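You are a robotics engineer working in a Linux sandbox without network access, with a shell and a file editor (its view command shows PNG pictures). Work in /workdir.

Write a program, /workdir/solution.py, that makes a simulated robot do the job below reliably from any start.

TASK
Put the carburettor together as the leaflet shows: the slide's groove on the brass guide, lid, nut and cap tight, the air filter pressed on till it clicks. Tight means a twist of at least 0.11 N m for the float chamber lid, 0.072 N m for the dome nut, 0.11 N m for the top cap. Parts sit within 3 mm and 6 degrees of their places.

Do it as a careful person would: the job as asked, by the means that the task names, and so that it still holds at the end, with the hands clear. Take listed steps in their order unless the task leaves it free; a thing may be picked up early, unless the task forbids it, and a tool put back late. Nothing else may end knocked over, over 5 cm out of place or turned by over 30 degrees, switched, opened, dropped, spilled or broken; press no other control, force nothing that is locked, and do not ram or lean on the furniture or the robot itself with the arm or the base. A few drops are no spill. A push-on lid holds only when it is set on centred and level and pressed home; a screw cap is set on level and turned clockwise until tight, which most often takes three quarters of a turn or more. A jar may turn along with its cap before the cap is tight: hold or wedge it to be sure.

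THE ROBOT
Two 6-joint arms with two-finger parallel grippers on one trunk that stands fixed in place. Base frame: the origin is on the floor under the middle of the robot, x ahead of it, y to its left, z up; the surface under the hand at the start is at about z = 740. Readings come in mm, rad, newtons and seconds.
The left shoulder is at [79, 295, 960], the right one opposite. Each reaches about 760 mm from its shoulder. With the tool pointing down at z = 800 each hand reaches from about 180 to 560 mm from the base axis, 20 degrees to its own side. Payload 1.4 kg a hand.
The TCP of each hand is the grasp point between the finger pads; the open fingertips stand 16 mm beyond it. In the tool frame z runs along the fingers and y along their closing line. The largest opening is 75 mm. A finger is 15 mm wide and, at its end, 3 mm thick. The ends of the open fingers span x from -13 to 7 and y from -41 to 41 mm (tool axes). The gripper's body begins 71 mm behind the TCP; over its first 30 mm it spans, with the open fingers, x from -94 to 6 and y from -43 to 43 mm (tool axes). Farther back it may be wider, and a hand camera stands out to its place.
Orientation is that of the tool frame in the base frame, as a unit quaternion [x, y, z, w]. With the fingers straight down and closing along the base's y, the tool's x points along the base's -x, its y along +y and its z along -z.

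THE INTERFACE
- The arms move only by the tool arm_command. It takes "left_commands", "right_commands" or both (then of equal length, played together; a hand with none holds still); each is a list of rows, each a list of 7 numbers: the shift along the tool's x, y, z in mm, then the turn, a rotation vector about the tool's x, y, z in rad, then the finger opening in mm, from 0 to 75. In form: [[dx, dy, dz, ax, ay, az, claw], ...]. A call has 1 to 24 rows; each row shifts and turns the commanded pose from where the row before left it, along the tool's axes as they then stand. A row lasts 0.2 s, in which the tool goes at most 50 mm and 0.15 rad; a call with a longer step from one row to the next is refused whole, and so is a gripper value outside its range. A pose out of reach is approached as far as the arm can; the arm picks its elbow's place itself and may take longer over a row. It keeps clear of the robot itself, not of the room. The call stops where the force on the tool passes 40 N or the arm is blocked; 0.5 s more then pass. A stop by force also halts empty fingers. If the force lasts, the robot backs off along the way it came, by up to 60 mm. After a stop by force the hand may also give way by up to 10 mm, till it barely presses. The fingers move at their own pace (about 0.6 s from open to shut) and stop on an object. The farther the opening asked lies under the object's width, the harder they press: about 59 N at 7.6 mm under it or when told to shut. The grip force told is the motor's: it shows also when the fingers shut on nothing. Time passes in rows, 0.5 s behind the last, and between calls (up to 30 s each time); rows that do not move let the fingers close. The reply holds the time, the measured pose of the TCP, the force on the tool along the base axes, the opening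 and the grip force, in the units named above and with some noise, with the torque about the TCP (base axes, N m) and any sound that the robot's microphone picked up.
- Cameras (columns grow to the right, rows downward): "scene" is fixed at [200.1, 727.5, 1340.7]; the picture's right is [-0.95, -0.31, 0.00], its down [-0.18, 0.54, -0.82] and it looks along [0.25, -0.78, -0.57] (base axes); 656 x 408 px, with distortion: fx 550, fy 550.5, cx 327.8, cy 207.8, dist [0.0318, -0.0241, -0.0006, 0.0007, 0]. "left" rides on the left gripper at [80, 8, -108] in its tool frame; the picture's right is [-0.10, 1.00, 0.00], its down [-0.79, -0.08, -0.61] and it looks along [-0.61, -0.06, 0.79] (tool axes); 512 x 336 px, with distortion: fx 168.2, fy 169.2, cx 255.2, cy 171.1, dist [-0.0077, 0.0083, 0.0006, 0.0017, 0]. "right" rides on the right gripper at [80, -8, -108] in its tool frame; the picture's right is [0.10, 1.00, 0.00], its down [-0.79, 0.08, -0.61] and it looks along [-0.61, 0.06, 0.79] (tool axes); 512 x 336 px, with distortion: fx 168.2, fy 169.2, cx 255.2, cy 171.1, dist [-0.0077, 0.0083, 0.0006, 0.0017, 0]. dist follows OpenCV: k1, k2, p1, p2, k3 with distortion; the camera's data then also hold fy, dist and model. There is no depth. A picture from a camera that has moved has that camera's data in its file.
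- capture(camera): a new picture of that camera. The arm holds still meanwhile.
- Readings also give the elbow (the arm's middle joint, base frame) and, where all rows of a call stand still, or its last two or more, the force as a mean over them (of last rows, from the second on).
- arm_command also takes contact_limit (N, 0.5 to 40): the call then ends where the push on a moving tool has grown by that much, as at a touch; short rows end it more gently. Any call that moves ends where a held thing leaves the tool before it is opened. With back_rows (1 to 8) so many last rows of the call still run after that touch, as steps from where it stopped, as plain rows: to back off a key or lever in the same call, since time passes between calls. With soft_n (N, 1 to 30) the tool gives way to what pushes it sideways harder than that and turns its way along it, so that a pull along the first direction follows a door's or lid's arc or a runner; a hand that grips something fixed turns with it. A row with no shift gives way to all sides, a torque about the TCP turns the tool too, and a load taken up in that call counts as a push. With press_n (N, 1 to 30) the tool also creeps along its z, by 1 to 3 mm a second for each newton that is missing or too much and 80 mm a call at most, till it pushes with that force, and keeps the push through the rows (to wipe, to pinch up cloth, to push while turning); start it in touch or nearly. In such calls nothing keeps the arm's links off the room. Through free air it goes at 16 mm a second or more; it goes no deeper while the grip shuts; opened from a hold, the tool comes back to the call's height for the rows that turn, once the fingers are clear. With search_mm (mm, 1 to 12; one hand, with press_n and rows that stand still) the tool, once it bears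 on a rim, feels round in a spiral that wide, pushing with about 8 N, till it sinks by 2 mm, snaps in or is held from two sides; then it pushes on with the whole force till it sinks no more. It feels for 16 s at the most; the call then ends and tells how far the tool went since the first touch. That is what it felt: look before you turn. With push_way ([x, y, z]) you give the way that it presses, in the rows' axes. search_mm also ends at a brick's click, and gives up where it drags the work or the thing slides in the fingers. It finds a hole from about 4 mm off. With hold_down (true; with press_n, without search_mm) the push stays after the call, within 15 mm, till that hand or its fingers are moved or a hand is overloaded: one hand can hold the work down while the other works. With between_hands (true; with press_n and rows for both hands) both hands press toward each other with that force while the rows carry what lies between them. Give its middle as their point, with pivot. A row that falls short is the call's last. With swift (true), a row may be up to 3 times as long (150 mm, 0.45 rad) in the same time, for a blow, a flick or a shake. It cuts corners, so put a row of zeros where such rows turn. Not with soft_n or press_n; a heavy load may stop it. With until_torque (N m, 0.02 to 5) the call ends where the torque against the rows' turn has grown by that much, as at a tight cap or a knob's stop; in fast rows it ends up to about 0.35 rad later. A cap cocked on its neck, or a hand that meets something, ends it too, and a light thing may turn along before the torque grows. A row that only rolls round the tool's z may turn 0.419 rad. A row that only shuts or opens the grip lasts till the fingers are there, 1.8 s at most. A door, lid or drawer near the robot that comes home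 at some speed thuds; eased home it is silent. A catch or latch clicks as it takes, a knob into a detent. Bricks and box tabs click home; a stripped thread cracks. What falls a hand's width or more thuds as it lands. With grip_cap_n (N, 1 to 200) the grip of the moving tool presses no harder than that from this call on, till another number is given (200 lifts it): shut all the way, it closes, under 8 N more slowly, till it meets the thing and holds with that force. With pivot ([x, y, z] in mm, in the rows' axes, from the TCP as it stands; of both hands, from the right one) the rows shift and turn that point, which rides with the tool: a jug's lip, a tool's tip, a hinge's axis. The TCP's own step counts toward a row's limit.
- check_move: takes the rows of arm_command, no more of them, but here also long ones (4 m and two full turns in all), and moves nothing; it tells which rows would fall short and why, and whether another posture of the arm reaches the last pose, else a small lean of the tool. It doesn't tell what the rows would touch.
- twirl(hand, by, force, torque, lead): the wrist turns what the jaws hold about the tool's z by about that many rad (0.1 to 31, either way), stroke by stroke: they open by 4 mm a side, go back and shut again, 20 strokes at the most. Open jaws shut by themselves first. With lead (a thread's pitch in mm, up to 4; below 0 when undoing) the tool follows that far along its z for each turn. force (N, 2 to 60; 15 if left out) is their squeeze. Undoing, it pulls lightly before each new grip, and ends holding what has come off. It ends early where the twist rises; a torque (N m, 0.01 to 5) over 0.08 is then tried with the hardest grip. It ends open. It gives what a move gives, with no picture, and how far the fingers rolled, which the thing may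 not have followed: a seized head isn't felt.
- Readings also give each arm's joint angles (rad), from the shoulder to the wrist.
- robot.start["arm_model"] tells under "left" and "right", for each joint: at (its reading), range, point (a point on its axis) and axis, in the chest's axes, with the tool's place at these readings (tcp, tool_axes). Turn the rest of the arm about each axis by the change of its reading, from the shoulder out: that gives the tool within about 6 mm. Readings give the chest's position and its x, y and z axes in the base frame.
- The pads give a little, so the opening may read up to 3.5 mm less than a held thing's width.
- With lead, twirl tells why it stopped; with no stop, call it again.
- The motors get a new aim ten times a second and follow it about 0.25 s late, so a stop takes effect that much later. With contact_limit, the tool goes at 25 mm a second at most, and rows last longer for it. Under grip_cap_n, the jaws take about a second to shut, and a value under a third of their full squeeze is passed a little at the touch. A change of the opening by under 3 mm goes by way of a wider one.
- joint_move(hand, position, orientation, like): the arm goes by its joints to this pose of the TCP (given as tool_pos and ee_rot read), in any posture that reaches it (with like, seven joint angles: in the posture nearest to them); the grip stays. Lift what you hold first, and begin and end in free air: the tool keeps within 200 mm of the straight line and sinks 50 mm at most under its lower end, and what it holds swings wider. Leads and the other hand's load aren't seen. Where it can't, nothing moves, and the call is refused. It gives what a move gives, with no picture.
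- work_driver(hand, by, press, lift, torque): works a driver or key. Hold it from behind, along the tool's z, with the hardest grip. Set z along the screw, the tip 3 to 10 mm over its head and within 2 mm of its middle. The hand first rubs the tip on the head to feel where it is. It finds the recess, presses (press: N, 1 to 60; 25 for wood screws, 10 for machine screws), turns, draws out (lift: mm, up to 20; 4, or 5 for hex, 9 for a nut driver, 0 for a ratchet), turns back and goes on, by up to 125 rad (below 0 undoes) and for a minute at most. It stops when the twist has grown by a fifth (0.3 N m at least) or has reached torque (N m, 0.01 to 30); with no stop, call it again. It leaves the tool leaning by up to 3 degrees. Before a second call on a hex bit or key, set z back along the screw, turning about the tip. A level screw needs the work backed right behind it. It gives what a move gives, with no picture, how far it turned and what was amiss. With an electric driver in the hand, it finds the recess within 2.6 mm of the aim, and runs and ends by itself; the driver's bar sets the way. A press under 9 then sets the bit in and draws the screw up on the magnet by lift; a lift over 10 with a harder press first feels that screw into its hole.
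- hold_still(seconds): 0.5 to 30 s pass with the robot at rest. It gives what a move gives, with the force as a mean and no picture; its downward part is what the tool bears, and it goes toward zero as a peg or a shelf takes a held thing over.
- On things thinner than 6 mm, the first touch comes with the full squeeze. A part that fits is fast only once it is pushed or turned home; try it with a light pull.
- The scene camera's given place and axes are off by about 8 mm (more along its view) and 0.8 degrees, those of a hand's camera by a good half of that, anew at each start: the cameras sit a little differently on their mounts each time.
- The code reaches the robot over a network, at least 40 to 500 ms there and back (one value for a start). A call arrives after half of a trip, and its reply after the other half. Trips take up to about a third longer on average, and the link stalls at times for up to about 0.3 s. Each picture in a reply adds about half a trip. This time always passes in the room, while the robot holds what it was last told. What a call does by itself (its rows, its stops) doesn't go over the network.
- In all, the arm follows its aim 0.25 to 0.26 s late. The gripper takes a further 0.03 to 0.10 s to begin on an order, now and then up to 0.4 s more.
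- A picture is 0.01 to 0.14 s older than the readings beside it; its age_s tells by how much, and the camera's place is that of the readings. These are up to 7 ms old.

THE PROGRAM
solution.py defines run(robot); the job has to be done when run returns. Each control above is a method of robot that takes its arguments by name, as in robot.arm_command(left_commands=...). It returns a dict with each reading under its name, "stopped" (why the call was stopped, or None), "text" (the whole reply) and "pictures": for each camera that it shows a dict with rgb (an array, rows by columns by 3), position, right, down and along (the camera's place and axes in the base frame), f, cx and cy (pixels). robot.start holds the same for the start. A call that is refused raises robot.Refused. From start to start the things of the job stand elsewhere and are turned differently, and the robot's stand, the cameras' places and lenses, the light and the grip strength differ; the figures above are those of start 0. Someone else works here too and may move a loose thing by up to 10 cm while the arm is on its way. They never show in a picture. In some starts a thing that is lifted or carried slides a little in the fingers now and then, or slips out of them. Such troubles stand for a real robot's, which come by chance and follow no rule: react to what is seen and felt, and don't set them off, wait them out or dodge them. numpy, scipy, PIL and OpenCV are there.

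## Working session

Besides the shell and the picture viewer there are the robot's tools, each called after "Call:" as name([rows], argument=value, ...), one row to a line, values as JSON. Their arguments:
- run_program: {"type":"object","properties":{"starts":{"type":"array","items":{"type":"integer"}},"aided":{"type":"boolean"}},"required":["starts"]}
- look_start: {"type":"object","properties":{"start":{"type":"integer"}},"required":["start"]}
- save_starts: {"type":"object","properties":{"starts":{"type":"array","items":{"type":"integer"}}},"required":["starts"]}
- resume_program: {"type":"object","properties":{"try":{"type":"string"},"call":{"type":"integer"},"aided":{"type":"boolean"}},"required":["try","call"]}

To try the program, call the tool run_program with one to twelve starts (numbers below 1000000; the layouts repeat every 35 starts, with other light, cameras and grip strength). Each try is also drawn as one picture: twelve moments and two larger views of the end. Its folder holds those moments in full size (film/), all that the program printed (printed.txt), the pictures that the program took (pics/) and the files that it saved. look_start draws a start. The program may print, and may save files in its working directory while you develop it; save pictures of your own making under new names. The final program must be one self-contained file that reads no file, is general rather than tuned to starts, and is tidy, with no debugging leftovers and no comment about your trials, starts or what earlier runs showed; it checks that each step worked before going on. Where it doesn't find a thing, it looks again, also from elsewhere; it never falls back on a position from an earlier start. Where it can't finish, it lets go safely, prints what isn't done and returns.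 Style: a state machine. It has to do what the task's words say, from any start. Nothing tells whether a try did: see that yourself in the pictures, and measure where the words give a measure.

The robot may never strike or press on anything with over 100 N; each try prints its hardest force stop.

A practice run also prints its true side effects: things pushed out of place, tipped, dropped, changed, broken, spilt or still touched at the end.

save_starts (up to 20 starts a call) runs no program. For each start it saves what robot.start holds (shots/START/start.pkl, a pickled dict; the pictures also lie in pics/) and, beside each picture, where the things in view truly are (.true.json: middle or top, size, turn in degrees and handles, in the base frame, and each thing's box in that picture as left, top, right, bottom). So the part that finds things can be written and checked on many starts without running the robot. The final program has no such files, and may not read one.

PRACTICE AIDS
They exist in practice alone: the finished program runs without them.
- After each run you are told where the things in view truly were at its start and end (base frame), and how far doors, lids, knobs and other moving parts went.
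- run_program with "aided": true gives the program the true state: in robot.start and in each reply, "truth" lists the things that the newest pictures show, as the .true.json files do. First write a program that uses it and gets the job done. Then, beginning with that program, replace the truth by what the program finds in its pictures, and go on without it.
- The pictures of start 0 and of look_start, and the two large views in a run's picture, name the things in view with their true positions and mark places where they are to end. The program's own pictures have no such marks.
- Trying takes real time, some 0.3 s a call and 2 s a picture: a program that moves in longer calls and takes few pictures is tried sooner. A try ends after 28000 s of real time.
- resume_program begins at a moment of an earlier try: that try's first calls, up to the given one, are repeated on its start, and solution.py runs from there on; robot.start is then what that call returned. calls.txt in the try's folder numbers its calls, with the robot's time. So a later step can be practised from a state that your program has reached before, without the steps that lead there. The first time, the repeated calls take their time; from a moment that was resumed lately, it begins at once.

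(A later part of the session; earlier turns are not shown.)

```bash
cd /workdir/dev; cat src/40_parts.py
```

```text
# ---------------------------------------------------------------- the parts

# Colours as log(red / green) and log(green / blue), and how far each may stray.
GREY, BRASS, GREEN = (0.01, 0.03, 0.1, 0.12), (0.22, 0.62, 0.2, 0.22), (-0.6, 0.43, 0.4, 0.3)
WIRE = (0.095, 0.09, 0.07, 0.06)
RIGHTING = 75 * DEG              # the hand swings a toppled part up so far; the rest it falls by itself


class Mark:
    """A round patch of one colour on a part; the colour is not expected around it."""

    def __init__(self, colour, height, radius, x=0.0, around=0.6):
        inside = np.vstack([[0, 0, height], circle(0.7 * radius, height, 6)])
        self.colour, self.around, self.x = colour, around, x
        self.points = np.vstack([inside, circle(radius + 4, height, 8)]) + [x, 0, 0]


@dataclass(eq=False)
class Part:
    """What a part looks like, how it is held and where it goes; places are in the body's frame."""
    name: str
    shape: Shape
    marks: list
    width: float                 # between the fingers
    grip: float                  # height of the pads over its foot
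    force: float                 # of the grip, N
    seat: Pose = field(default_factory=Pose)     # of its foot when it is home
    mouth: float = 0.0           # height at which its foot meets the bore, stud or thread
    depth: float = 0.0           # how far the hand takes it past the mouth
    thread: float = 0.0          # rad from the first bite to its seat
    twist: float = 0.0           # N m to which it is tightened at least
    keyed: bool = False          # whether its turn matters
    lopsided: bool = False       # whether its outline shows its turn
    twin: "Part" = None          # the same part toppled, or standing again
    righted: Pose = None         # of a toppled part: the frame that is set upright to stand it up

    @property
    def press(self):
        """With so many N on it, the mat holds the body against more than the twist."""
        return 240 * self.twist

    def at_height(self, height):
        return Pose([self.seat.p[0], 0, height])

    def may_topple(self, tilt, middle, mark):
        """Gives the part its twin, which lies with its top toward x and is gripped at its middle."""
        def resting(angle):
            R = turn([0, angle, 0])
            return Pose([-middle * np.sin(angle), 0, -(self.shape.skin @ R[2]).min()], R)

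        pose = resting(tilt)
        height = pose(middle * UP)[2]
        self.twin = Part("toppled " + self.name, Shape([solid.moved(pose) for solid in self.shape.solids]),
                         [Mark(self.marks[0].colour, height, mark, around=0.3)], self.width, height, self.force,
                         keyed=True, lopsided=True, twin=self, righted=pose @ resting(tilt - RIGHTING).inverse())


ALONG_X, ALONG_Y = turn([0, np.pi / 2, 0]), turn([-np.pi / 2, 0, 0])

# The body's origin is under the tower; x points to the brass screw and the guide, -y out of the intake.
CHAMBER, TUBE_HEIGHT, TUBE_END = -46.0, 33.7, 34.0
DOME = [(7 * np.cos(angle), 9.3 + 7 * np.sin(angle)) for angle in np.linspace(0, np.pi / 2, 7)]

BODY = Part("body", Shape([
    Solid([(16, 0), (16, 5), (13.6, 14), (13.6, 76)], [(13.6, 76), (8.8, 76), (16, 0)]),
    Solid([(19.3, 0), (19.7, 50)], [(19.7, 50), (15.3, 50), (19.3, 0)], Pose([CHAMBER, 0, 0])),
    Solid([(11.4, -TUBE_END), (12.4, -33), (12.4, -27), (13.2, -27), (13.2, 25.5), (14.1, 25.5), (14.1, 32),
           (12.1, TUBE_END)],
          [(8.7, -TUBE_END), (11.4, -TUBE_END), (13.2, -27), (14.1, 25.5), (9, TUBE_END), (12.1, TUBE_END)],
          Pose([0, 0, TUBE_HEIGHT], ALONG_Y)),
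    Solid([(2, 12), (2, 20), (4.3, 20), (4.3, 24.4)], [(4.3, 24.4)], Pose([0, 0, 28.8], ALONG_X))]),
    [Mark(GREY, 75, 13.6, around=0.4), Mark(GREY, 49, 19.7, CHAMBER), Mark(GREY, 40, 13.6, around=0),
     Mark(GREY, 12, 12, around=0)],
    width=27.2, grip=64, force=55, keyed=True, lopsided=True)
FLOAT = Part("float", Shape([
    Solid([(11, 0), (13.7, 2.8), (13.7, 22.6), (11, 26), (1, 26), (1, 36)], [(13.7, 2.8), (13.7, 22.6), (11, 26)])]),
    [Mark(BRASS, 22, 13.7)], width=27.4, grip=18, force=25, seat=Pose([CHAMBER, 0, 12]), mouth=50, depth=8)
LID = Part("lid", Shape([
    Solid([(15, 0), (15, 5.2), (20.8, 5.2), (20.8, 13.6), (9, 13.6), (9, 14.8), (3.8, 14.8), (3.8, 34)],
          [(20.8, 5.2), (20.8, 13.6), (3.8, 34)])]),
    [Mark(GREY, 13, 20.8), Mark(BRASS, 28, 3, around=0.3)],
    width=41.6, grip=12, force=45, seat=Pose([CHAMBER, 0, 45]), mouth=50, depth=2, thread=1080 * DEG,
    twist=0.138)                 # more than its 0.11, so that the nut on it cannot take it along
UNION = Part("union", Shape([
    Solid([(8.8, 0), (8.8, 9.9), (8.1, 10.8)], [(8.8, 0), (8.8, 9.9), (3.9, 10.8)]),
    Solid([(2.7, -23), (2.7, -8)], [(2.7, -23)], Pose([0, 0, 5.8], ALONG_X))]),
    [Mark(GREEN, 8, 8.8), Mark(GREEN, 6, 2.5, -17, around=0.3)],
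    width=17.6, grip=8.5, force=25, seat=Pose([CHAMBER, 0, 61]), mouth=79, depth=16, keyed=True, lopsided=True)
NUT = Part("nut", Shape([Solid([(7.4, 0), (7.4, 9)] + DOME, [(7.4, 0)])]), [Mark(BRASS, 8, 7)],
           width=14.5, grip=10.5, force=45, seat=Pose([CHAMBER, 0, 71.8]), mouth=79, depth=1, thread=2180 * DEG,
           twist=0.072)
SLIDE = Part("slide", Shape([Solid([(8.5, 0), (8.5, 30), (2.9, 30), (2.9, 33)], [(8.5, 0), (8.5, 30)])]),
             [Mark(GREY, 30, 8.5, around=0.8)],
             width=17, grip=26, force=25, seat=Pose([0, 0, 24]), mouth=76, depth=15, keyed=True)
SPRING = Part("spring", Shape([Solid([(6, 0), (6, 30)], [(5.5, 0), (5.5, 30)])]),
              [Mark(WIRE, 22, 5.5), Mark(WIRE, 8, 5.5)],
              width=12, grip=25, force=12, seat=Pose([0, 0, 54]), mouth=76, depth=13)
CAP = Part("cap", Shape([
    Solid([(16.6, 0), (16.6, 9.6), (13.2, 14), (9.2, 18), (3.5, 20), (3.5, 25), (2.2, 25), (2.2, 29)],
          [(16.6, 0), (16.6, 9.6)])]),
    [Mark(GREY, 9, 16.6), Mark(BRASS, 24, 2.5, around=0.3)],
    width=33.2, grip=8, force=45, seat=Pose([0, 0, 70]), mouth=76, depth=3, thread=1080 * DEG, twist=0.12)
FILTER = Part("filter", Shape([
    Solid([(17, 0), (17, 9.6), (24.6, 9.6), (24.6, 10.8), (23.7, 10.8), (23.7, 25), (24.6, 25), (24.6, 26),
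           (12, 27.3), (0, 28)], [(17, 0), (24.6, 9.6), (24.6, 25.5)])]),
    [Mark(GREY, 26, 24.6, around=0.8)],
    width=48, grip=18, force=50, seat=Pose([0, -27, TUBE_HEIGHT], ALONG_Y.T @ about_z(-np.pi / 2)))

STEPS = [FLOAT, LID, UNION, NUT, SLIDE, SPRING, CAP, FILTER]           # in the leaflet's order
BY_LOOKS = [BODY, FILTER, UNION, LID, CAP, FLOAT, NUT, SLIDE, SPRING]  # the easiest to tell first
HIDDEN = (FLOAT, SLIDE)                                                # out of sight once they are home

FLOAT.may_topple(90 * DEG, 13, 13)
LID.may_topple(130 * DEG, 9.4, 15)
NUT.may_topple(90 * DEG, 8, 7)
SLIDE.may_topple(90 * DEG, 15, 9)
SPRING.may_topple(90 * DEG, 15, 7)
CAP.may_topple(127 * DEG, 5, 12)
FILTER.may_topple(90 * DEG, 18, 14)


# ---------------------------------------------------------------- finding parts

def colour_scores(views, masks, marks, places):
    """How well the marks' colours show with the part at each of the places."""
    score = 0
    for mark in marks:
        points, sums, counts = places(mark.points), 0, 0
        for view, free in zip(views, masks):
            pixels = view.project(points)
            nearness = (200 / np.linalg.norm(places.p - view.pose.p, axis=1))[:, None] ** 2
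            weight = view.sample(free, pixels) * nearness
            sums, counts = sums + view.likeness(mark.colour, pixels) * weight, counts + weight
        inside, around = (sums[:, part].sum(1) / (counts[:, part].sum(1) + 0.5) for part in (slice(7), slice(7, 15)))
        score = score + np.maximum(inside - mark.around * around, 0) / len(marks)
    return score


def turned_places(centres, yaws):
    """Upright poses at each centre with each yaw."""
    return Pose(np.repeat(centres, len(yaws), 0), about_z(np.tile(yaws, len(centres))))


def peaks(scores, keys, apart, count=10):
    """The indices of the best scores whose keys lie apart."""
    scores, found = scores.copy(), []
    while len(found) < count and scores.max(initial=0) > 0.08:
        found.append(scores.argmax())
        scores[np.linalg.norm(keys - keys[found[-1]], axis=1) < apart] = 0
    return found


def best_on_edges(views, shape, places, reach, screens):
    """Those eight of the places at which the shape lies best on edges, each shifted to where it does."""
    options = []
    for place in places:
        others = shifted_by(place, level_shifts(reach, 1.4))
        totals = edge_totals(nearest_views(views, place.p, 3), shape, place, others, screens)
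        options.append((totals.max(), others[totals.argmax()]))
    return joined([places[:0]] + [place[None] for _, place in sorted(options, key=lambda option: option[0])[-8:]])


def moves_of(place, part, reach, cell):
    """A place shifted every way and, if the part's turn shows, turned about each of its marks."""
    pivots = sorted({mark.x for mark in part.marks if part.lopsided})
    turns = [turned_by(place, np.arange(-24, 25) * DEG, place([x, 0, 0])) for x in pivots]
    return joined([shifted_by(place, level_shifts(reach, cell))] + turns)


def settle(views, part, shape, place, reach, screens):
    """Moves a standing part onto its edges; returns the place and the share of edges that fit."""
    place = best_of(views, shape, place, moves_of(place, part, reach, 1.2), screens)
    for _ in range(5 * part.lopsided):
        before, place = place, best_of(views, shape, place, moves_of(place, part, 3.2, 0.8), screens)
        if length(before.step_to(place) * [1, 1, 0, 0, 0, 0.2]) < 1:
            break
    return refine(views, shape, place, LEVEL_TURNED if part.lopsided else LEVEL, screens=screens)


def find(views, part, shape, centres, known):
    """The likeliest place of a standing part among the centres, the share of its edges that fit, and how sure it is."""
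    best = (None, 0.0, 0.0)
    if not len(centres):
        return best
    masks = [view.free_of(known) for view in views]
    places = turned_places(centres, [0.0])
    scores = colour_scores(views, masks, [mark for mark in part.marks if mark.x == 0], places)
    places = places[peaks(scores, centres, 14, 4 if part.righted else 60 if part.lopsided else 10)]
    if part.righted:
        places = best_on_edges(views, shape, turned_places(places.p, np.arange(0, 360, 15) * DEG), 7, known)
    elif part.lopsided and len(places.p):
        places = best_on_edges(views, Shape(shape.solids[:1]), places, 11, known)
        turns = [turned_by(place, np.arange(0, 360, 6) * DEG) for place in places]
        turns = [row[peaks(colour_scores(views, masks, part.marks, row), row.R[:, 0], 0.4, 4)] for row in turns]
        places = best_on_edges(views, shape, joined(turns), 3, known)
    for place in places:
        near = nearest_views(views, place.p + UP * shape.height / 2)
        place, share = settle(near, part, shape, place, 7 if part.righted else 3 + shape.radius / 8, known)
        sure = share * colour_scores(views, masks, part.marks, place[None])[0]
        best = max(best, (place, share, sure), key=lambda found: found[2])
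        if DEBUG is not None: DEBUG.append((part.name, place, share, sure)) #dev
    return best


def nearest_views(views, point, count=5):
    return sorted((view for view in views if view.shows(point[None])[0]),
                  key=lambda view: length(view.pose.p - point))[:count]


def groove_scores(view, place, screens=()):
    """How much a view speaks for each turn of the slide, in steps of 2 degrees from its present one.

    The groove shows as a dark bar down the side and, less clearly, as a notch in the top."""
    free, eye = view.free_of(screens), place.inverse()(view.pose.p) - 30 * UP

    def ring(radius, height):
        """How much darker and redder each point is than those to its sides, and whether it is in sight."""
        pixels = view.project(place(circle(radius, height, 180)))
        dark, red = -view.sample(view.light, pixels), view.sample(view.red, pixels)
        return [tone - np.maximum(np.roll(tone, 14), np.roll(tone, -14)) for tone in (dark, red)] + [
            view.sample(free, pixels) > 0.9]

    rim, level = circle(7.8, 0, 180), eye * [1, 1, 0]
    facing = np.clip(2.5 * (unit(rim) @ unit(level) - 0.35), 0, 1)
    bars = [np.tanh((darker - 0.2) / 0.25) * seen for darker, _, seen in (ring(8.5, z) for z in range(8, 25, 4))]
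    darker, redder, seen = ring(7.8, 30)
    past_nipple = rim + np.outer(np.clip(-rim @ level / (level @ level), 0, 3 / eye[2]), level)
    seen &= np.linalg.norm(past_nipple, axis=1) > 4.8
    notch = np.maximum(np.tanh((darker + 3 * redder) / 0.4), -0.2) * (seen & np.roll(seen, 14) & np.roll(seen, -14))
    return (np.mean(bars, 0) * facing + 0.4 * notch) * min((200 / length(eye + 30 * UP)) ** 2, 1.3)


def groove_turn(scores):
    """The turn that the scores speak for, and by how much it beats any other."""
    scores = sum(np.roll(scores, shift) for shift in range(-3, 4)) / 7
    best = scores.argmax()
    return wrap(best * 2 * DEG), scores[best] - np.roll(scores, -best)[15:-15].max()
```

```bash
cd /workdir/dev; cat src/50_bench.py
```

```text
# ---------------------------------------------------------------- what the robot knows of the bench

class Plan:
    """A plan view of the bench in cells; rows run along x and columns along y."""

    CORNER, CELL, SHAPE = np.array([40, -520]), 2, (420, 520)

    @classmethod
    def cells(cls, points):
        cells = np.clip(((points[..., :2] - cls.CORNER) / cls.CELL + 0.5).astype(int), 0, np.array(cls.SHAPE) - 1)
        return cells[..., 0], cells[..., 1]

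    @classmethod
    def inside(cls, mask):
        """How far each cell lies inside a mask, in mm."""
        return cls.CELL * cv2.distanceTransform(np.uint8(mask), cv2.DIST_L2, 5)

    @classmethod
    def patches(cls, mask, least):
        """The outlines of those patches of a mask that cover more than least mm2."""
        mask = cv2.morphologyEx(np.uint8(mask), cv2.MORPH_OPEN, disc(3))
        outlines = cv2.findContours(mask, cv2.RETR_EXTERNAL, cv2.CHAIN_APPROX_SIMPLE)[0]
        return [outline for outline in outlines if cv2.contourArea(outline) * cls.CELL ** 2 > least]

    @classmethod
    def filled(cls, outline):
        return cv2.fillPoly(np.zeros(cls.SHAPE, np.uint8), [outline], 1) > 0


def map_ground(views):
    """The mat's mask, and the heights of what is not bench: the leaflet leans back, the rest is low."""
    total, weight = np.zeros(Plan.SHAPE + (4,)), np.full(Plan.SHAPE + (1,), 1e-12)
    for view in views:
        layers = np.dstack([view.red, view.yellow, view.light, view.bench, view.free_of([])]).astype(np.float32)
        flat, depth = view.from_above(layers, Plan.CORNER, Plan.SHAPE, cell=Plan.CELL)
        worth = ((flat[..., 4] > 0.99) & (depth < 600))[..., None] / depth[..., None] ** 2
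        total, weight = total + flat[..., :4] * worth, weight + worth
    red, yellow, light, bench = np.moveaxis(total / weight, 2, 0)
    patches = Plan.patches((bench > 0.6) & (red - yellow > 0.035), 20000)
    if not patches:
        raise Trouble("the mat is not in sight")
    mat = Plan.filled(cv2.convexHull(max(patches, key=cv2.contourArea)))
    other = cv2.morphologyEx(np.uint8((bench < 0.5) & ~mat), cv2.MORPH_OPEN, disc(14))
    other[:np.flatnonzero(mat.any(1))[0] + 15] = 0
    heights = np.clip(1.5 * Plan.inside(other) - 20, 0, 55)
    white = (np.hypot(red, yellow) < 0.15) & (light > np.median(light[mat]) + 0.45)
    off_mat = Plan.inside(~mat)
    for outline in Plan.patches(cv2.morphologyEx(np.uint8(white), cv2.MORPH_CLOSE, disc(10)) & other, 10000):
        leaflet = Plan.filled(outline)
        heights = np.maximum(heights, leaflet * np.minimum(1.9 * (off_mat - off_mat[leaflet].min() + 4), 270))
    return mat, np.float32(TABLE + heights)


class Relief:
    """How high things stand, widened by three margins."""

    MARGINS = TIGHT, FAIR, WIDE = 4, 8, 16

    def __init__(self, ground, things):
        self.heights = ground.copy()
        for shape, place in things:
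            points = place(shape.skin)
            np.maximum.at(self.heights, Plan.cells(points), points[:, 2])
        self.widened = {margin: cv2.dilate(self.heights, disc(margin // Plan.CELL)) for margin in self.MARGINS}

    def gap(self, points, margin):
        """How far a set of points, or each of many sets, stays above everything."""
        return (points[..., 2] - self.widened[margin][Plan.cells(points)]).min(-1)

    def hover(self, points):
        """By how much points must rise before they may swing about."""
        return 12 - self.gap(points, self.WIDE)


@dataclass
class Load:
    """A part in a hand; hold is its pose in the tool frame."""
    part: Part
    arm: Arm
    hold: Pose
    unsure: bool = False        # whether it has slid in the fingers or has been lying

    @property
    def pose(self):
        return self.arm.pose @ self.hold


def hold_of(part, tool, place):
    """A standing part's pose in a hand that has shut on it: the pads centre it and set it square."""
    if not part.keyed:
        place = Pose(place.p, about_z(heading(tool.R[:, 1]) - np.pi / 2))
    hold = tool.inverse() @ place
    axis = hold.R[:, 2]
    return Pose(hold.p * [1, 0, 1], turn(np.cross(axis, unit(axis * [1, 0, 1]))) @ hold.R)


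SEEN, CLEAR, SURE = 0.22, 0.35, 0.5     # shares of a part's edges that show: at least, clearly and beyond doubt
FOUND = 0.1                 # how sure a search has to be
SLID = 1.6                  # mm by which a held part must have moved to count as slid


def gap_between(arm, q, other, other_q):
    (centres, radii), (other_centres, other_radii) = arm.bulk(q), other.bulk(other_q)
    return (np.linalg.norm(centres[:, None] - other_centres, axis=2) - radii[:, None] - other_radii).min()


class Bench:
    """The arms, the map and the places of the parts; moves the arms without touching anything."""

    def __init__(self, robot):
        self.link = Link(robot)
        self.arms = [Arm(self.link, side) for side in ("left", "right")]
        self.map = BenchMap()
        self.mat = None
        self.ground = np.full(Plan.SHAPE, TABLE, np.float32)
        self.places = {}                # of the parts that stand on the bench
        self.fitted = {}                # the poses of those on the body, in its frame
        self.assembly = BODY.shape
        self.load = None
        self.stand_margin = 20.0        # the least gap between a hand and the robot's stand
        self.leeway = 0.0               # by how much more awkward than usual the work may be
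        self.groove = np.zeros(180)     # what speaks for each turn of the slide's groove
        self.shunned = []               # poses of a tool at which the present step has run into trouble

    def other(self, arm):
        return self.arms[arm is self.arms[0]]

    def shape(self, part):
        return self.assembly if part is BODY else part.shape

    def handle(self, part):
        """The width and the height at which a part is gripped."""
        if part is BODY and CAP in self.fitted:
            return CAP.width, CAP.seat.p[2] + CAP.grip
        return part.width, part.grip

    def assembled(self, but=None):
        return Shape(BODY.shape.solids + [solid.moved(pose) for part, pose in self.fitted.items()
                                          if part is not but for solid in part.shape.solids])

    def put_on(self, part, pose):
        self.fitted[part] = pose
        self.assembly = self.assembled()

    def take_off(self, part):
        self.fitted.pop(part, None)
        self.assembly = self.assembled()

    def things(self, *but):
        return [(self.shape(part), place) for part, place in self.places.items() if part not in but]

    def screens(self, but=None):
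        """What may hide a part from a camera."""
        held = [(self.shape(self.load.part), self.load.pose)] if self.load and self.load.part is not but else []
        return self.things(but) + held

    def relief(self, *but):
        return Relief(self.ground, self.things(*but))

    # -- looking

    def capture(self, arm):
        return View(self.link.call("capture", camera=arm.side)["pictures"][arm.side], arm)

    def look(self, arm):
        """Takes a picture and corrects the arm's pose by the map."""
        view = self.capture(arm)
        if self.map.locate(view, (8, 4)):
            arm.drift = view.pose @ arm.model_camera(view.q).inverse()
            self.map.add(view)
        else: note('   not located') #dev
        keep(self, view) #dev
        return view

    def with_groove(self, view, pose):
        """The slide's pose, turned to where this view and the earlier ones show its groove."""
        self.groove = self.groove + groove_scores(view, pose, self.screens(but=SLIDE))
        angle = groove_turn(self.groove)[0]
        self.groove = np.roll(self.groove, -round(angle / (2 * DEG)))
        note('   groove %.0f conf %.2f' % (angle / DEG, groove_turn(self.groove)[1])) #dev
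        return pose @ Pose(R=about_z(angle))

    @property
    def groove_clear(self):
        return groove_turn(self.groove)[1] > 0.7

    def search(self, views, part, centres):
        """Looks for a part among the centres, first on the mat.

        Returns the part or its twin, whichever is there, its place and the share of its edges that fit."""
        cells, best = Plan.cells(centres), (part, None, 0.0)
        on_mat = Plan.inside(~self.mat)[cells] < 10
        beside = ~on_mat & (self.ground[cells] < TABLE + 5) & (centres[:, 0] > STAND_FRONT + 20)
        for among, margin in ((on_mat, 0.05), (beside, 0.15)):
            for kind in sorted(filter(None, (part, part.twin)), key=lambda kind: bool(kind.righted)):
                place, share, sure = find(views, kind, self.shape(kind), centres[among], self.screens(but=part))
                note('   search', kind.name, place and place.p[:2], '%.2f %.2f' % (share, sure)) #dev
                if sure > FOUND and share > max(SEEN, best[2] + margin):
                    best = (kind, place, share)
                if best[2] > SURE:
                    return best
            if best[2] > CLEAR:
                break
        return best

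    def search_all(self, views, last):
        """Finds the parts that are not on the body; the last one put on it may have fallen off."""
        centres = np.array([(x, y, TABLE) for x in range(140, 760, 4) for y in range(-360, 360, 4)], float)
        self.places.clear()
        for part in [part for part in BY_LOOKS if part not in self.fitted] + [last] * (last in self.fitted):
            part, place, share = self.search(views, part, centres)
            if last in self.fitted and last in (part, part.twin):
                if share < CLEAR + 0.05:
                    break
                self.take_off(last)
            if place and part is SLIDE:
                self.groove[:] = 0
                for view in nearest_views(views, place.p + 30 * UP, 8):
                    place = self.with_groove(view, place)
            if place:
                self.places[part] = place

    def sight(self, view, part):
        """Finds a standing part at or near its place; returns whether that has changed much."""
        known = self.places[part]
        place, share = settle([view], part, self.shape(part), known, 4, self.screens(but=part))
        note('   sight', part.name, known.step_to(place)[[0, 1, 5]] / [1, 1, LEVER * DEG], '%.2f' % share, versus(part, place)) #dev
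        if share < CLEAR:
            if self.trace(view, part, share + 0.1):
                place, share = self.places.get(part), CLEAR
            if not place:
                return True
        if part is NUT:
            place, brass = onto_brass(view, part.shape, place, level_shifts(8, 0.5))
            share = max(share, brass / 2)
            note('   brass %.2f' % brass, versus(part, place)) #dev
        if share < SEEN:
            del self.places[part]
            raise Trouble(f"the {part.name} is not where it was")
        self.places[part] = self.with_groove(view, place) if part is SLIDE else place
        step = known.step_to(self.places[part])
        return length(step[:3]) > 8 or (part.keyed and abs(step[5]) > 8 * DEG * LEVER)

    def trace(self, view, part, least):
        """Looks round a part's place for it; returns whether it shows by more than a least share."""
        kind, place, share = self.search([view], part, self.places[part].p + level_shifts(130, 3))
        if share > least:
            del self.places[part]
            self.places[kind] = place
            self.groove *= kind is not SLIDE
        return share > least

    def watch(self, view, but):
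        """Follows the things near the hand that have been moved; returns whether there are any."""
        moved = False
        for part, known in list(self.places.items()):
            shape, screens = self.shape(part), self.screens(but=part)
            if part is not but and length((known.p - view.tool.p)[:2]) < 170:
                in_sight = len(seen_edges(view, shape, known, screens)[0])
                if in_sight > 0.7 * len(shape.edges(known.inverse()(view.pose.p))[0]):
                    share = settle([view], part, shape, known, 4, screens)[1]
                    if share < SEEN and self.trace(view, part, CLEAR + 0.05):
                        note('   WATCH moved', part.name, share) #dev
                        moved = moved or part not in self.places or length(self.places[part].p - known.p) > 8
        return moved

    def sight_turned(self, view, centre, most):
        """Finds the body after it may have turned about a centre by up to an angle; returns by how much it has."""
        known, screens, best = self.places[BODY], self.screens(but=BODY), (-np.inf, None)
        for place in turned_by(known, np.sign(most) * np.arange(-8 * DEG, abs(most) + 12 * DEG, 8 * DEG), centre):
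            others = shifted_by(place, level_shifts(7, 1.4))
            totals = edge_totals([view], self.assembly, place, others, screens)
            best = max(best, (totals.max(), others[totals.argmax()]), key=lambda option: option[0])
        self.places[BODY] = best[1]
        self.sight(view, BODY)
        return wrap(self.places[BODY].yaw - known.yaw)

    def sight_load(self, view, by_stud=False):
        """Finds the held part between the fingers; returns whether it has slid there.

        by_stud: the lid's stud may be right behind it, so that the nut cannot be told by its brass."""
        load, shape = self.load, self.shape(self.load.part)
        known = view.tool @ load.hold
        across = unit(np.cross(view.tool.R[:, 1], known([0, 0, shape.height / 2]) - view.pose.p))
        axes = np.c_[across, view.tool.R[:, 1], np.cross(across, view.tool.R[:, 1])]
        shifts = np.arange(-7, 7.1, 0.5)
        poses = shifted_by(known, np.outer(shifts, across))
        totals = edge_totals([view], shape, known, poses)
        pose, share = refine([view], shape, poses[totals.argmax()], (3, 0.3, 0, 0, 0, 0), axes=axes)
        slid = (abs((pose.p - known.p) @ across) > SLID and share > SEEN
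                and totals.max() > 1.3 * totals[np.abs(shifts) <= 1].max())
        if not slid:
            pose, share = refine([view], shape, known, (0.1, 0.3, 0, 0, 0, 0), axes=axes, reaches=(1, 1))
        if load.part.lopsided:
            pose, share = refine([view], shape, pose, (0.5, 0.3, 0, 0, 0, 20))
        if load.part is NUT and not by_stud:
            brassy, brass = onto_brass(view, shape, known, level_shifts(9, 0.5) * [1, 0.3, 0] @ axes.T)
            if brass:
                slid = length(brassy.p - known.p) > SLID + 1
                pose = brassy if slid else known.shifted(0.7 * (brassy.p - known.p))
            note('   brass %.2f' % brass) #dev
        note('   load', load.part.name, known.step_to(pose)[:3] @ axes, '%.2f' % share, versus(load.part, pose), 'SLID' * bool(slid)) #dev
        load.hold, load.unsure = view.tool.inverse() @ pose, load.unsure or slid
        return slid

    def sight_fitted(self, view, part, pose):
        """How far a part near a pose on the body stands proud of its seat, and the share of its edges that show."""
        body = self.places[BODY]
        pose, screens = body @ pose, [(self.assembled(but=part), body)]
        shifts = np.outer(np.arange(-4, 10.1, 0.5), pose.R[:, 2])
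        pose = best_of([view], part.shape, pose, shifted_by(pose, shifts), screens)
        pose, share = refine([view], part.shape, pose, (0, 0, 5, 0, 0, 0), axes=pose.R, screens=screens)
        return (body @ part.seat).inverse()(pose.p)[2], share

    def sight_spout(self, view):
        """By how much the union is turned off its seat, by the middle of its green spout; None if that is hidden."""
        body, angles, near = self.places[BODY], np.arange(360) * DEG, np.arange(-24, 25)
        ring = UNION.shape.solids[0].moved(UNION.seat)
        stack = [solid.moved(self.fitted[part]) for part in (LID, NUT) for solid in part.shape.solids]
        body = refine([view], Shape(stack + [ring]), body, (3, 3, 0, 0, 0, 0), reaches=(1.5, 1, 1))[0]
        screen = Shape(BODY.shape.solids + stack + [ring])
        points = turned_by(UNION.seat, angles)([(-x, 0, 4.8) for x in range(14, 22)]).reshape(-1, 3)
        seen = (view.shows(body(points)) & ~screen.hides(points, body.inverse()(view.pose.p))).reshape(len(angles), -1)
        green = -view.sample(view.red, view.project(body(points))).reshape(seen.shape)
        peak = (np.maximum(green - 0.1, 0) * seen).sum(1).argmax()
        green, seen = (np.take(values, peak + near, 0, mode="wrap") for values in (green, seen))
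        green = green[:, seen.all(0) & (green.max(0) > 0.2)]
        weights = np.maximum(green - green.max(0) / 2, 0).sum(1)
        return wrap((peak + weights @ near / weights.sum()) * DEG) if green.shape[1] >= 3 else None

    # -- moving

    def skin(self, arm, claw):
        """The hand and its load in the tool frame."""
        if self.load and self.load.arm is arm:
            return np.vstack([hand_skin(arm.opening), self.load.hold(self.shape(self.load.part).skin[::3])])
        return hand_skin(max(arm.opening, claw or 0))

    def rise(self, arm, least=0.0, relief=None):
        """Lifts the hand straight up till it may swing about, or as far as the arm reaches."""
        pose = arm.pose
        heights = np.arange(max(least, (relief or self.relief()).hover(pose(self.skin(arm, None)))), 3, -3.0)
        heights = [height for height in heights if arm.room(arm.postures(pose.raised(height))) > 0.03]
        if heights:
            arm.glide(pose.raised(heights[0]), 7)

    def travel(self, arm, goal, claw=None, relief=None):
        """Swings the arm to a pose of the tool, arching over whatever is in the way."""
        arm.drift = Pose()
        relief, skin, other = relief or self.relief(), self.skin(arm, claw), self.other(arm)
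        other_q, start, end = other.q, arm.q, arm.solve(goal)

        def free(path, slack):
            """Whether the path keeps its distances; where an end is nearer than that, it gets no nearer."""
            poses = [arm.pose_at(q) for q in path]
            over = np.array([relief.gap(pose(skin), Relief.FAIR) for pose in poses])
            away = [np.array([length((pose.p - poses[i].p)[:2]) for pose in poses]) for i in (0, -1)]
            least = np.minimum(*[over[i] - 1 + np.maximum(away[i] - 15, 0) for i in (0, -1)])
            others = [(arm.stand_gap(np.array(path), 75), self.stand_margin + 12, slack),
                      (np.array([gap_between(arm, q, other, other_q) for q in path]), 10, 2)]
            return (over >= np.minimum(least, 6)).all() and all(
                gaps.min() >= min(gaps[0] - less, gaps[-1] - less, wanted) for gaps, wanted, less in others)

        middle = arm.solve(Pose([360, 0.55 * arm.base[1], 880], tool_axes(0)))
        detours = [], [middle], [np.r_[middle[:5], start[5]], np.r_[middle[:5], end[5]]]
        for slack, by_way_of, lift in product((2, 5, 9), detours, (0, 0.03, 0.06, 0.1, 0.15, 0.22, 0.3)):
            stops = [start] + [arm.lifted(q, lift) for q in [start, *by_way_of, end]] + [end]
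            if free([start] + along(stops, 0.025), slack):
                return arm.follow(along(stops, 0.09), claw)
        raise Trouble(f"the {arm.side} arm finds no free way")

    def park(self, arm, relief=None):
        goal = Pose([270, np.sign(arm.base[1]) * 300, 980], tool_axes(0))
        if length(arm.pose.step_to(goal)) > 40:
            self.rise(arm, relief=relief)
            self.travel(arm, goal, relief=relief)


def along(stops, pace):
    """Joint angles along a broken line, about pace apart, closer at its ends."""
    marks = np.r_[0, np.cumsum(np.abs(np.diff(stops, axis=0)).sum(1) + 1e-6)]
    share = np.linspace(0, 1, int(marks[-1] / pace) + 4)[1:]
    share = 0.6 * share + 0.4 * share * share * (3 - 2 * share)
    return list(np.stack([np.interp(share * marks[-1], marks, joint) for joint in np.transpose(stops)], 1))
```

```bash
cd /workdir/dev; sed -n 1,360p src/70_job.py
```

```text
# ---------------------------------------------------------------- the job

# The left hand's poses for looking over the bench (x, y, z, yaw and lean in degrees); the right one mirrors them.
SURVEY = np.array([(300, 80, 880, -10, 0), (400, 120, 870, -55, 10), (480, 110, 880, 10, 25),
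                   (380, 60, 870, 45, -5), (520, 20, 880, -25, 35), (340, 20, 850, -85, 15)], float)

# The misses that may remain, along and about the base axes (mm and degrees).
FOR_GRIPPING, FOR_STANDING = (1, 1, 1.5, 1.5, 1.5, 4), (4, 4, 2, 1.5, 1.5, 4)
FOR_INSERTING, FOR_PUSHING = (0.45, 0.45, 2, 1.2, 1.2, 2.5), (0.8, 0.8, 0.6, 1.5, 1.5, 1.5)

SHOULDER = 1                        # the joint that alone takes a part into its mouth
MOUTH_OFFSETS = np.vstack([np.zeros((2, 3)), circle(1, 0, 3), np.zeros((2, 3))])    # the aim at each entry
OVER_MOUTH = 9.0                    # a part is lined up so far over its mouth, where no thread can catch it
ASIDE = 2.7                         # a part that is farther off its axis has missed its mouth
BODY_WEIGHT = 2.3                   # N
RUN_PRESS, LOOSE_PRESS = 12, 30     # N down on a screwed part, so that the mat holds the body
TIGHT_GRIP = 55                     # N
LAST_STROKE, OVERRUN = 60 * DEG, 30 * DEG           # the last stroke starts and ends so far from the seat
SPOUT_PAUSE = 120 * DEG             # so far from its seat the nut still leaves the union free
ALONG = 8 * DEG                     # the body must follow the last stroke so far
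SPOUT_LEAD = 1 * DEG                # by which the nut's last stroke takes the union along
PAD_GIVE = 0.8 * DEG                # by which the union lags the hand that turns it
PUSHES = (4, 7, 10, 12.5)           # N on the filter
PUSH_HEIGHTS = (-1.3, 2, -4.5, 5)   # the aim at each try: the camera looks down and is least sure of the height
MOST_TRIES, MOST_TROUBLES = 24, 12


class State(Enum):
    SURVEY = auto()         # look over the bench and find the parts
    CHOOSE = auto()         # decide what comes next
    LOOK_IN = auto()        # see whether a lost part is on the body
    INSPECT = auto()        # look round the slide for its groove
    FETCH = auto()          # pick a part up
    SET_DOWN = auto()       # stand it on the mat
    CARRY = auto()          # bring it over the body
    AIM = auto()            # line it up with its mouth
    INSERT = auto()         # lower it into its place
    REACH = auto()          # put a hand round a part that is not tight yet
    REGRIP = auto()         # go back for another stroke
    SCREW = auto()          # turn by one stroke
    STRAIGHTEN = auto()     # set the union's spout right
    LOOSEN = auto()         # turn back a part that is cocked or has locked the union askew
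    BRACE = auto()          # bring the filter near and hold the body
    PUSH_ON = auto()        # press the filter home
    RELEASE = auto()        # let go of filter and body
    CHECK = auto()          # see that the part sits right
    RECOVER = auto()        # get the hands clear after trouble
    FINISH = auto()         # leave the bench
    END = auto()


@dataclass
class Thread:
    """How far the screwing of one part has got."""
    turned: float = 0.0         # rad down its thread
    snug: bool = False          # whether it has begun to take the body along
    undo_to: float = None       # how far it has to be turned back
    nudges: int = 0             # how often the union under it has been turned
    spout_right: bool = False


class Job:
    """The state machine: each state is the method of its name and returns the next state."""

    def __init__(self, robot):
        self.bench = Bench(robot)
        self.done = []              # the parts that sit right
        self.surveys = self.tries = self.troubles = 0
        self.doubts = 0             # troubles since the last look over the bench or the last part
        self.failed = None          # the state in which the last trouble came up
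        self.errand = None
        self.arm = self.bench.arms[0]       # the arm at work
        self.origin = None          # where the load was picked up
        self.entries = 0            # how often it has been aimed at its mouth
        self.stroke = None
        self.thread = Thread()
        self.undone = 0             # how often the part has been turned back
        self.flaws = []             # what could not be set right
        self.searched = False       # whether the bench has been looked over since the part was put on
        self.viewpoints = []        # from which the slide has been seen where it stands

    def run(self):
        state = State.SURVEY
        state = self.__dict__.pop('resume', state) #dev
        while state is not State.END:
            entered(self, state) #dev
            try:
                self.count(state)
                state = getattr(self, state.name.lower())()
            except Exception as trouble:
                if not isinstance(trouble, Trouble): traceback.print_exc(file=_D.out) #dev
                print(f"{state.name}: {trouble}")
                note('TROUBLE', state.name, trouble) #dev
                self.troubles, self.doubts, self.failed = self.troubles + 1, self.doubts + 1, state
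                self.bench.shunned += [self.arm.pose] * (state in (State.FETCH, State.SET_DOWN, State.SCREW))
                if state is State.FINISH:
                    break
                state = State.RECOVER if self.troubles < MOST_TROUBLES + 3 else State.FINISH
        left = self.flaws + [f"the {part.name} is not fitted" for part in STEPS if part not in self.done]
        print("Not done: " + "; ".join(left) if left else "The carburettor is put together.")

    def count(self, state):
        """Keeps the machine from going round in circles."""
        self.tries += state in (State.CHOOSE, State.SET_DOWN, State.CARRY, State.BRACE)
        if self.tries > MOST_TRIES:
            self.tries = 0
            raise Trouble(f"the {self.step.name} makes no headway")

    @property
    def step(self):
        return STEPS[len(self.done)]

    @property
    def body(self):
        return self.bench.places[BODY]

    # -- finding and choosing

    def survey(self):
        bench, first = self.bench, self.bench.mat is None
        blanket = Relief(np.maximum(bench.ground, TABLE + bench.assembly.height), [])
        poses = SURVEY + np.sin(self.surveys * np.array([2.4, 1.3, 0, 4.1, 0])) * [30, 40, 0, 25, 0]
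        self.surveys, self.doubts = self.surveys + 1, 0
        views = []
        for arm in bench.arms:
            bench.park(bench.other(arm), blanket)
            bench.rise(arm, relief=blanket)
            side = np.sign(arm.base[1])
            for x, y, z, yaw, lean in poses:
                pose = Pose([x, side * y, z + bench.assembly.height - BODY.shape.height],
                            tool_axes(side * yaw * DEG, lean * DEG))
                if np.isfinite(arm.effort(pose)):
                    bench.travel(arm, pose, 75, blanket)
                    views.append(bench.capture(arm) if first else bench.look(arm))
            if first:
                arm.seen_mount = fit_mount([view for view in views if view.arm is arm], arm.seen_mount)
        bench.park(bench.arms[-1], blanket)
        if first:
            views = calibrate(views, bench.arms, bench.map)
            adjust_bundle(views, bench.arms, bench.map)
            bench.mat, bench.ground = map_ground(views)
            for view in views: keep(bench, view) #dev
        bench.search_all(views, self.step)
        self.searched = True
        note('  ', len(views), 'views', [(part.name, versus(part, place)) for part, place in bench.places.items()]) #dev
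        return State.CHOOSE

    def choose(self):
        bench = self.bench
        if self.done == STEPS or self.troubles >= MOST_TROUBLES or self.undone > 3:
            return State.FINISH
        part = self.step.twin if self.step.twin in bench.places else self.step
        missing = [thing for thing in (BODY, part) if thing not in bench.places and thing not in bench.fitted]
        if self.doubts > (0 if missing else 1):
            return State.SURVEY
        if BODY in missing:
            raise Trouble("the body is not found")
        if missing:
            return State.LOOK_IN
        if self.spout_due and not self.undoing:
            return State.STRAIGHTEN
        if part in bench.fitted and not part.thread:
            return State.CHECK
        if part is SLIDE and self.next_viewpoint():
            return State.INSPECT
        planner = Planner(bench, part)
        if part in bench.fitted and planner.workable():
            self.stroke = planner.stroke()
            return State.REACH
        self.errand = planner.next_errand()
        note('   errand', self.errand.part.name, self.errand.grasp.arm.side, 'lean %.0f' % (180 - np.arccos(self.errand.grasp.pose.R[2, 2]) / DEG), self.errand.spot and (self.errand.spot.p[:2], round(self.errand.spot.yaw / DEG))) #dev
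        return State.FETCH

    def look_in(self):
        bench, part = self.bench, self.step
        expected = part in bench.fitted
        pose = bench.fitted.get(part, part.at_height(part.mouth - part.depth) if part.thread else part.seat)
        if all(bench.sight_fitted(view, part, pose)[1] < CLEAR + 0.1 * (not expected) for view in self.views_of(part)):
            bench.take_off(part)
            raise Trouble(f"the {part.name} is not on the body" if expected else f"the {part.name} is not found")
        if not expected:
            bench.put_on(part, pose)
            self.thread = Thread()
        return State.CHOOSE

    def next_viewpoint(self):
        """Where to look from for the slide's groove; None once that is clear or all sides have been seen."""
        if SLIDE in self.bench.places and not self.bench.groove_clear:
            return Planner(self.bench, SLIDE).viewpoint(self.viewpoints)
        return None

    def inspect(self):
        station = self.next_viewpoint()
        self.viewpoints.append(station)
        self.bench.sight(self.go_to(station.arm, station.pose, 75), SLIDE)
        return State.INSPECT if self.next_viewpoint() else State.CHOOSE

    def swing_to(self, arm, pose, claw=None):
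        """Swings an arm to a pose, with the other one out of its way."""
        self.arm = arm
        self.bench.park(self.bench.other(arm))
        self.bench.travel(arm, pose, claw)

    def go_to(self, arm, pose, claw=None):
        self.swing_to(arm, pose, claw)
        return self.bench.look(arm)

    def views_of(self, part):
        """Pictures of a part on the body, one after the other, each from another side."""
        bench, seat = self.bench, self.body(part.seat.p)
        if length((self.arm.pose.p - seat)[:2]) > 120:
            over = [*seat[:2], TABLE + bench.assembly.height + 35]
            stations = [(arm, Pose(over, tool_axes(heading(seat - arm.base)))) for arm in bench.arms]
            self.swing_to(*min(stations, key=lambda station: station[0].effort(station[1])))
        bench.rise(self.arm)
        start = self.arm.pose
        for swing in (0, 40, -40, 80, -80):
            pose = start.turned_about(seat, UP * swing * DEG).raised(25)
            if swing == 0 or np.isfinite(self.arm.effort(pose)):
                view = self.go_to(self.arm, pose) if swing else bench.look(self.arm)
                bench.sight(view, BODY)
                yield view

    # -- picking up and setting down

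    def take_hold(self, arm, pose, part, force, width=None):
        arm.trim(pose, FOR_GRIPPING, PAD, tries=4)
        miss = arm.miss(pose, PAD) #dev
        arm.relax()
        arm.grip(0, grip_cap_n=force)
        note('   grip miss', miss, 'opening', arm.opening) #dev
        if not arm.holds(width or part.width):
            raise Trouble(f"the fingers shut to {arm.opening:.0f} mm on the {part.name}")

    def has_slid(self, view, by_stud=False):
        """Whether the load has slid in the fingers, so that it has to be picked up anew."""
        slid = self.bench.sight_load(view, by_stud)
        if slid:
            print(f"the {self.bench.load.part.name} has slid in the fingers")
        return slid

    def fetch(self):
        bench, part, station = self.bench, self.errand.part, self.errand.grasp
        arm, width = station.arm, bench.handle(part)[0]
        grasp = bench.places[part].inverse() @ station.pose
        view = self.go_to(arm, station.pose.raised(station.hover), min(width + SPARE, 75))
        if bench.sight(view, part) or bench.watch(view, part):
            return State.CHOOSE
        arm.glide((bench.places[part] @ grasp).raised(4))
        if bench.sight(bench.look(arm), part):
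            bench.rise(arm)
            return State.CHOOSE
        self.take_hold(arm, bench.places[part] @ grasp, part, part.force, width)
        tool, self.origin = bench.look(arm).tool, bench.places.pop(part)
        bench.load = Load(part, arm, hold_of(part, tool, self.origin))
        arm.burden, self.viewpoints = BODY_WEIGHT * (part is BODY), []
        bench.groove *= part is not SLIDE.twin
        arm.glide(arm.pose.raised(12), 4)
        bench.rise(arm, 25)
        if part.righted and not self.errand.spot:
            bench.load = Load(part.twin, arm, bench.load.hold @ part.righted, unsure=True)
        if bench.load.unsure or self.has_slid(bench.look(arm)) or self.errand.spot:
            return State.SET_DOWN
        return State.BRACE if part is FILTER else State.CARRY

    def set_down(self):
        bench, load = self.bench, self.bench.load
        arm, planner = load.arm, Planner(bench, load.part)
        wishes = [(self.errand.spot or self.origin, False)]
        wishes += [(spot, True) for spot in [self.origin, *planner.free_spots()]]
        station = next(filter(None, (planner.delivery(load, *wish) for wish in wishes)), None)
        if not station:
            raise Trouble(f"there is no spot for the {load.part.name}")
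        spot, view = station.pose(load.hold.p), self.go_to(arm, station.pose.raised(station.hover))
        if bench.watch(view, None):
            return State.SET_DOWN
        if not load.unsure:
            bench.sight_load(view)
        goal, doubt = station.pose.shifted(spot - station.pose(load.hold.p)), 7 * load.unsure
        arm.glide(goal.raised(6 + doubt))
        arm.trim(goal.raised(5 + doubt), FOR_STANDING, load.hold.p, tries=3)
        arm.lower(load.pose.p[2] - TABLE + 2 + doubt / 2)
        note('   stood', load.pose.p) #dev
        bench.places[load.part] = standing(*load.pose.p[:2], load.pose.yaw)
        bench.leeway += 0.4 * (load.part is BODY)
        self.let_go(min(bench.handle(load.part)[0] + SPARE, 75))
        bench.rise(arm, 25)
        bench.sight(bench.look(arm), load.part)
        return State.CHOOSE

    def let_go(self, opening):
        arm, self.bench.load = self.bench.load.arm, None
        arm.burden = 0.0
        arm.relax()
        arm.grip(opening)

    # -- fitting from above

    def carry(self):
        bench, load = self.bench, self.bench.load
        planner = Planner(bench, load.part)
        station = planner.delivery(load)
        if not station:
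            self.errand.spot = next(iter(planner.free_spots()), None)
            return State.SET_DOWN
        view = self.go_to(load.arm, station.pose.raised(station.hover))
        if self.has_slid(view):
            return State.SET_DOWN
        self.entries = 0
        return State.CARRY if bench.sight(view, BODY) else State.AIM

    def at_mouth(self):
        """The pose of the tool that puts the load's foot into its mouth."""
        load = self.bench.load
        facing = np.eye(3) if load.part.keyed else about_z(load.pose.yaw - self.body.yaw)
        offset = MOUTH_OFFSETS[self.entries - 1]
        return self.body @ Pose(load.part.at_height(load.part.mouth).p + offset, facing) @ load.hold.inverse()

    def over_mouth(self):
        """The pose from which the shoulder alone takes the load into its mouth."""
        q = self.arm.solve(self.at_mouth())
        q[SHOULDER] += OVER_MOUTH / self.arm.jacobian(q)[1][2, SHOULDER]
        return self.arm.pose_at(q)

    @property
    def depth(self):
        """How far the load's foot is past its mouth."""
        return TABLE + self.bench.load.part.mouth - self.bench.load.pose.p[2]

    @property
    def aside(self):
        """How far the load's foot is off the axis of its seat."""
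        return length((self.bench.load.pose.p - self.body(self.bench.load.part.seat.p))[:2])

    def aim(self):
        bench, arm, foot = self.bench, self.arm, self.bench.load.hold.p
        if self.entries == len(MOUTH_OFFSETS):
            raise Trouble(f"the {self.step.name} does not go in")
        self.entries += 1
        arm.glide(self.over_mouth().raised(1.5))
        for look in range(6):
            view, before = bench.look(arm), self.body
            slid = look == 0 and self.has_slid(view, by_stud=True)
            moved = bench.sight(view, BODY)
            if self.step.thread and length(self.body.p - before.p) > 3 and self.aside < ASIDE:
                return State.INSERT         # the thread has caught already and drags the body along
            if moved or slid:
                bench.rise(arm)
                return State.SET_DOWN if slid else State.CARRY
            note('   aim', self.body.inverse()(bench.load.pose.p) - self.step.at_height(self.step.mouth).p) #dev
            if arm.trim(self.over_mouth(), np.multiply(FOR_INSERTING, 1 + 0.3 * look), foot, SHOULDER, tries=0):
                return State.INSERT
            arm.trim(self.over_mouth(), FOR_INSERTING, foot, SHOULDER, tries=5)
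        return State.AIM

    def insert(self):
        bench, arm, part, beyond = self.bench, self.arm, self.step, 1.0
        while self.depth < 0.3 and beyond < 10:
```

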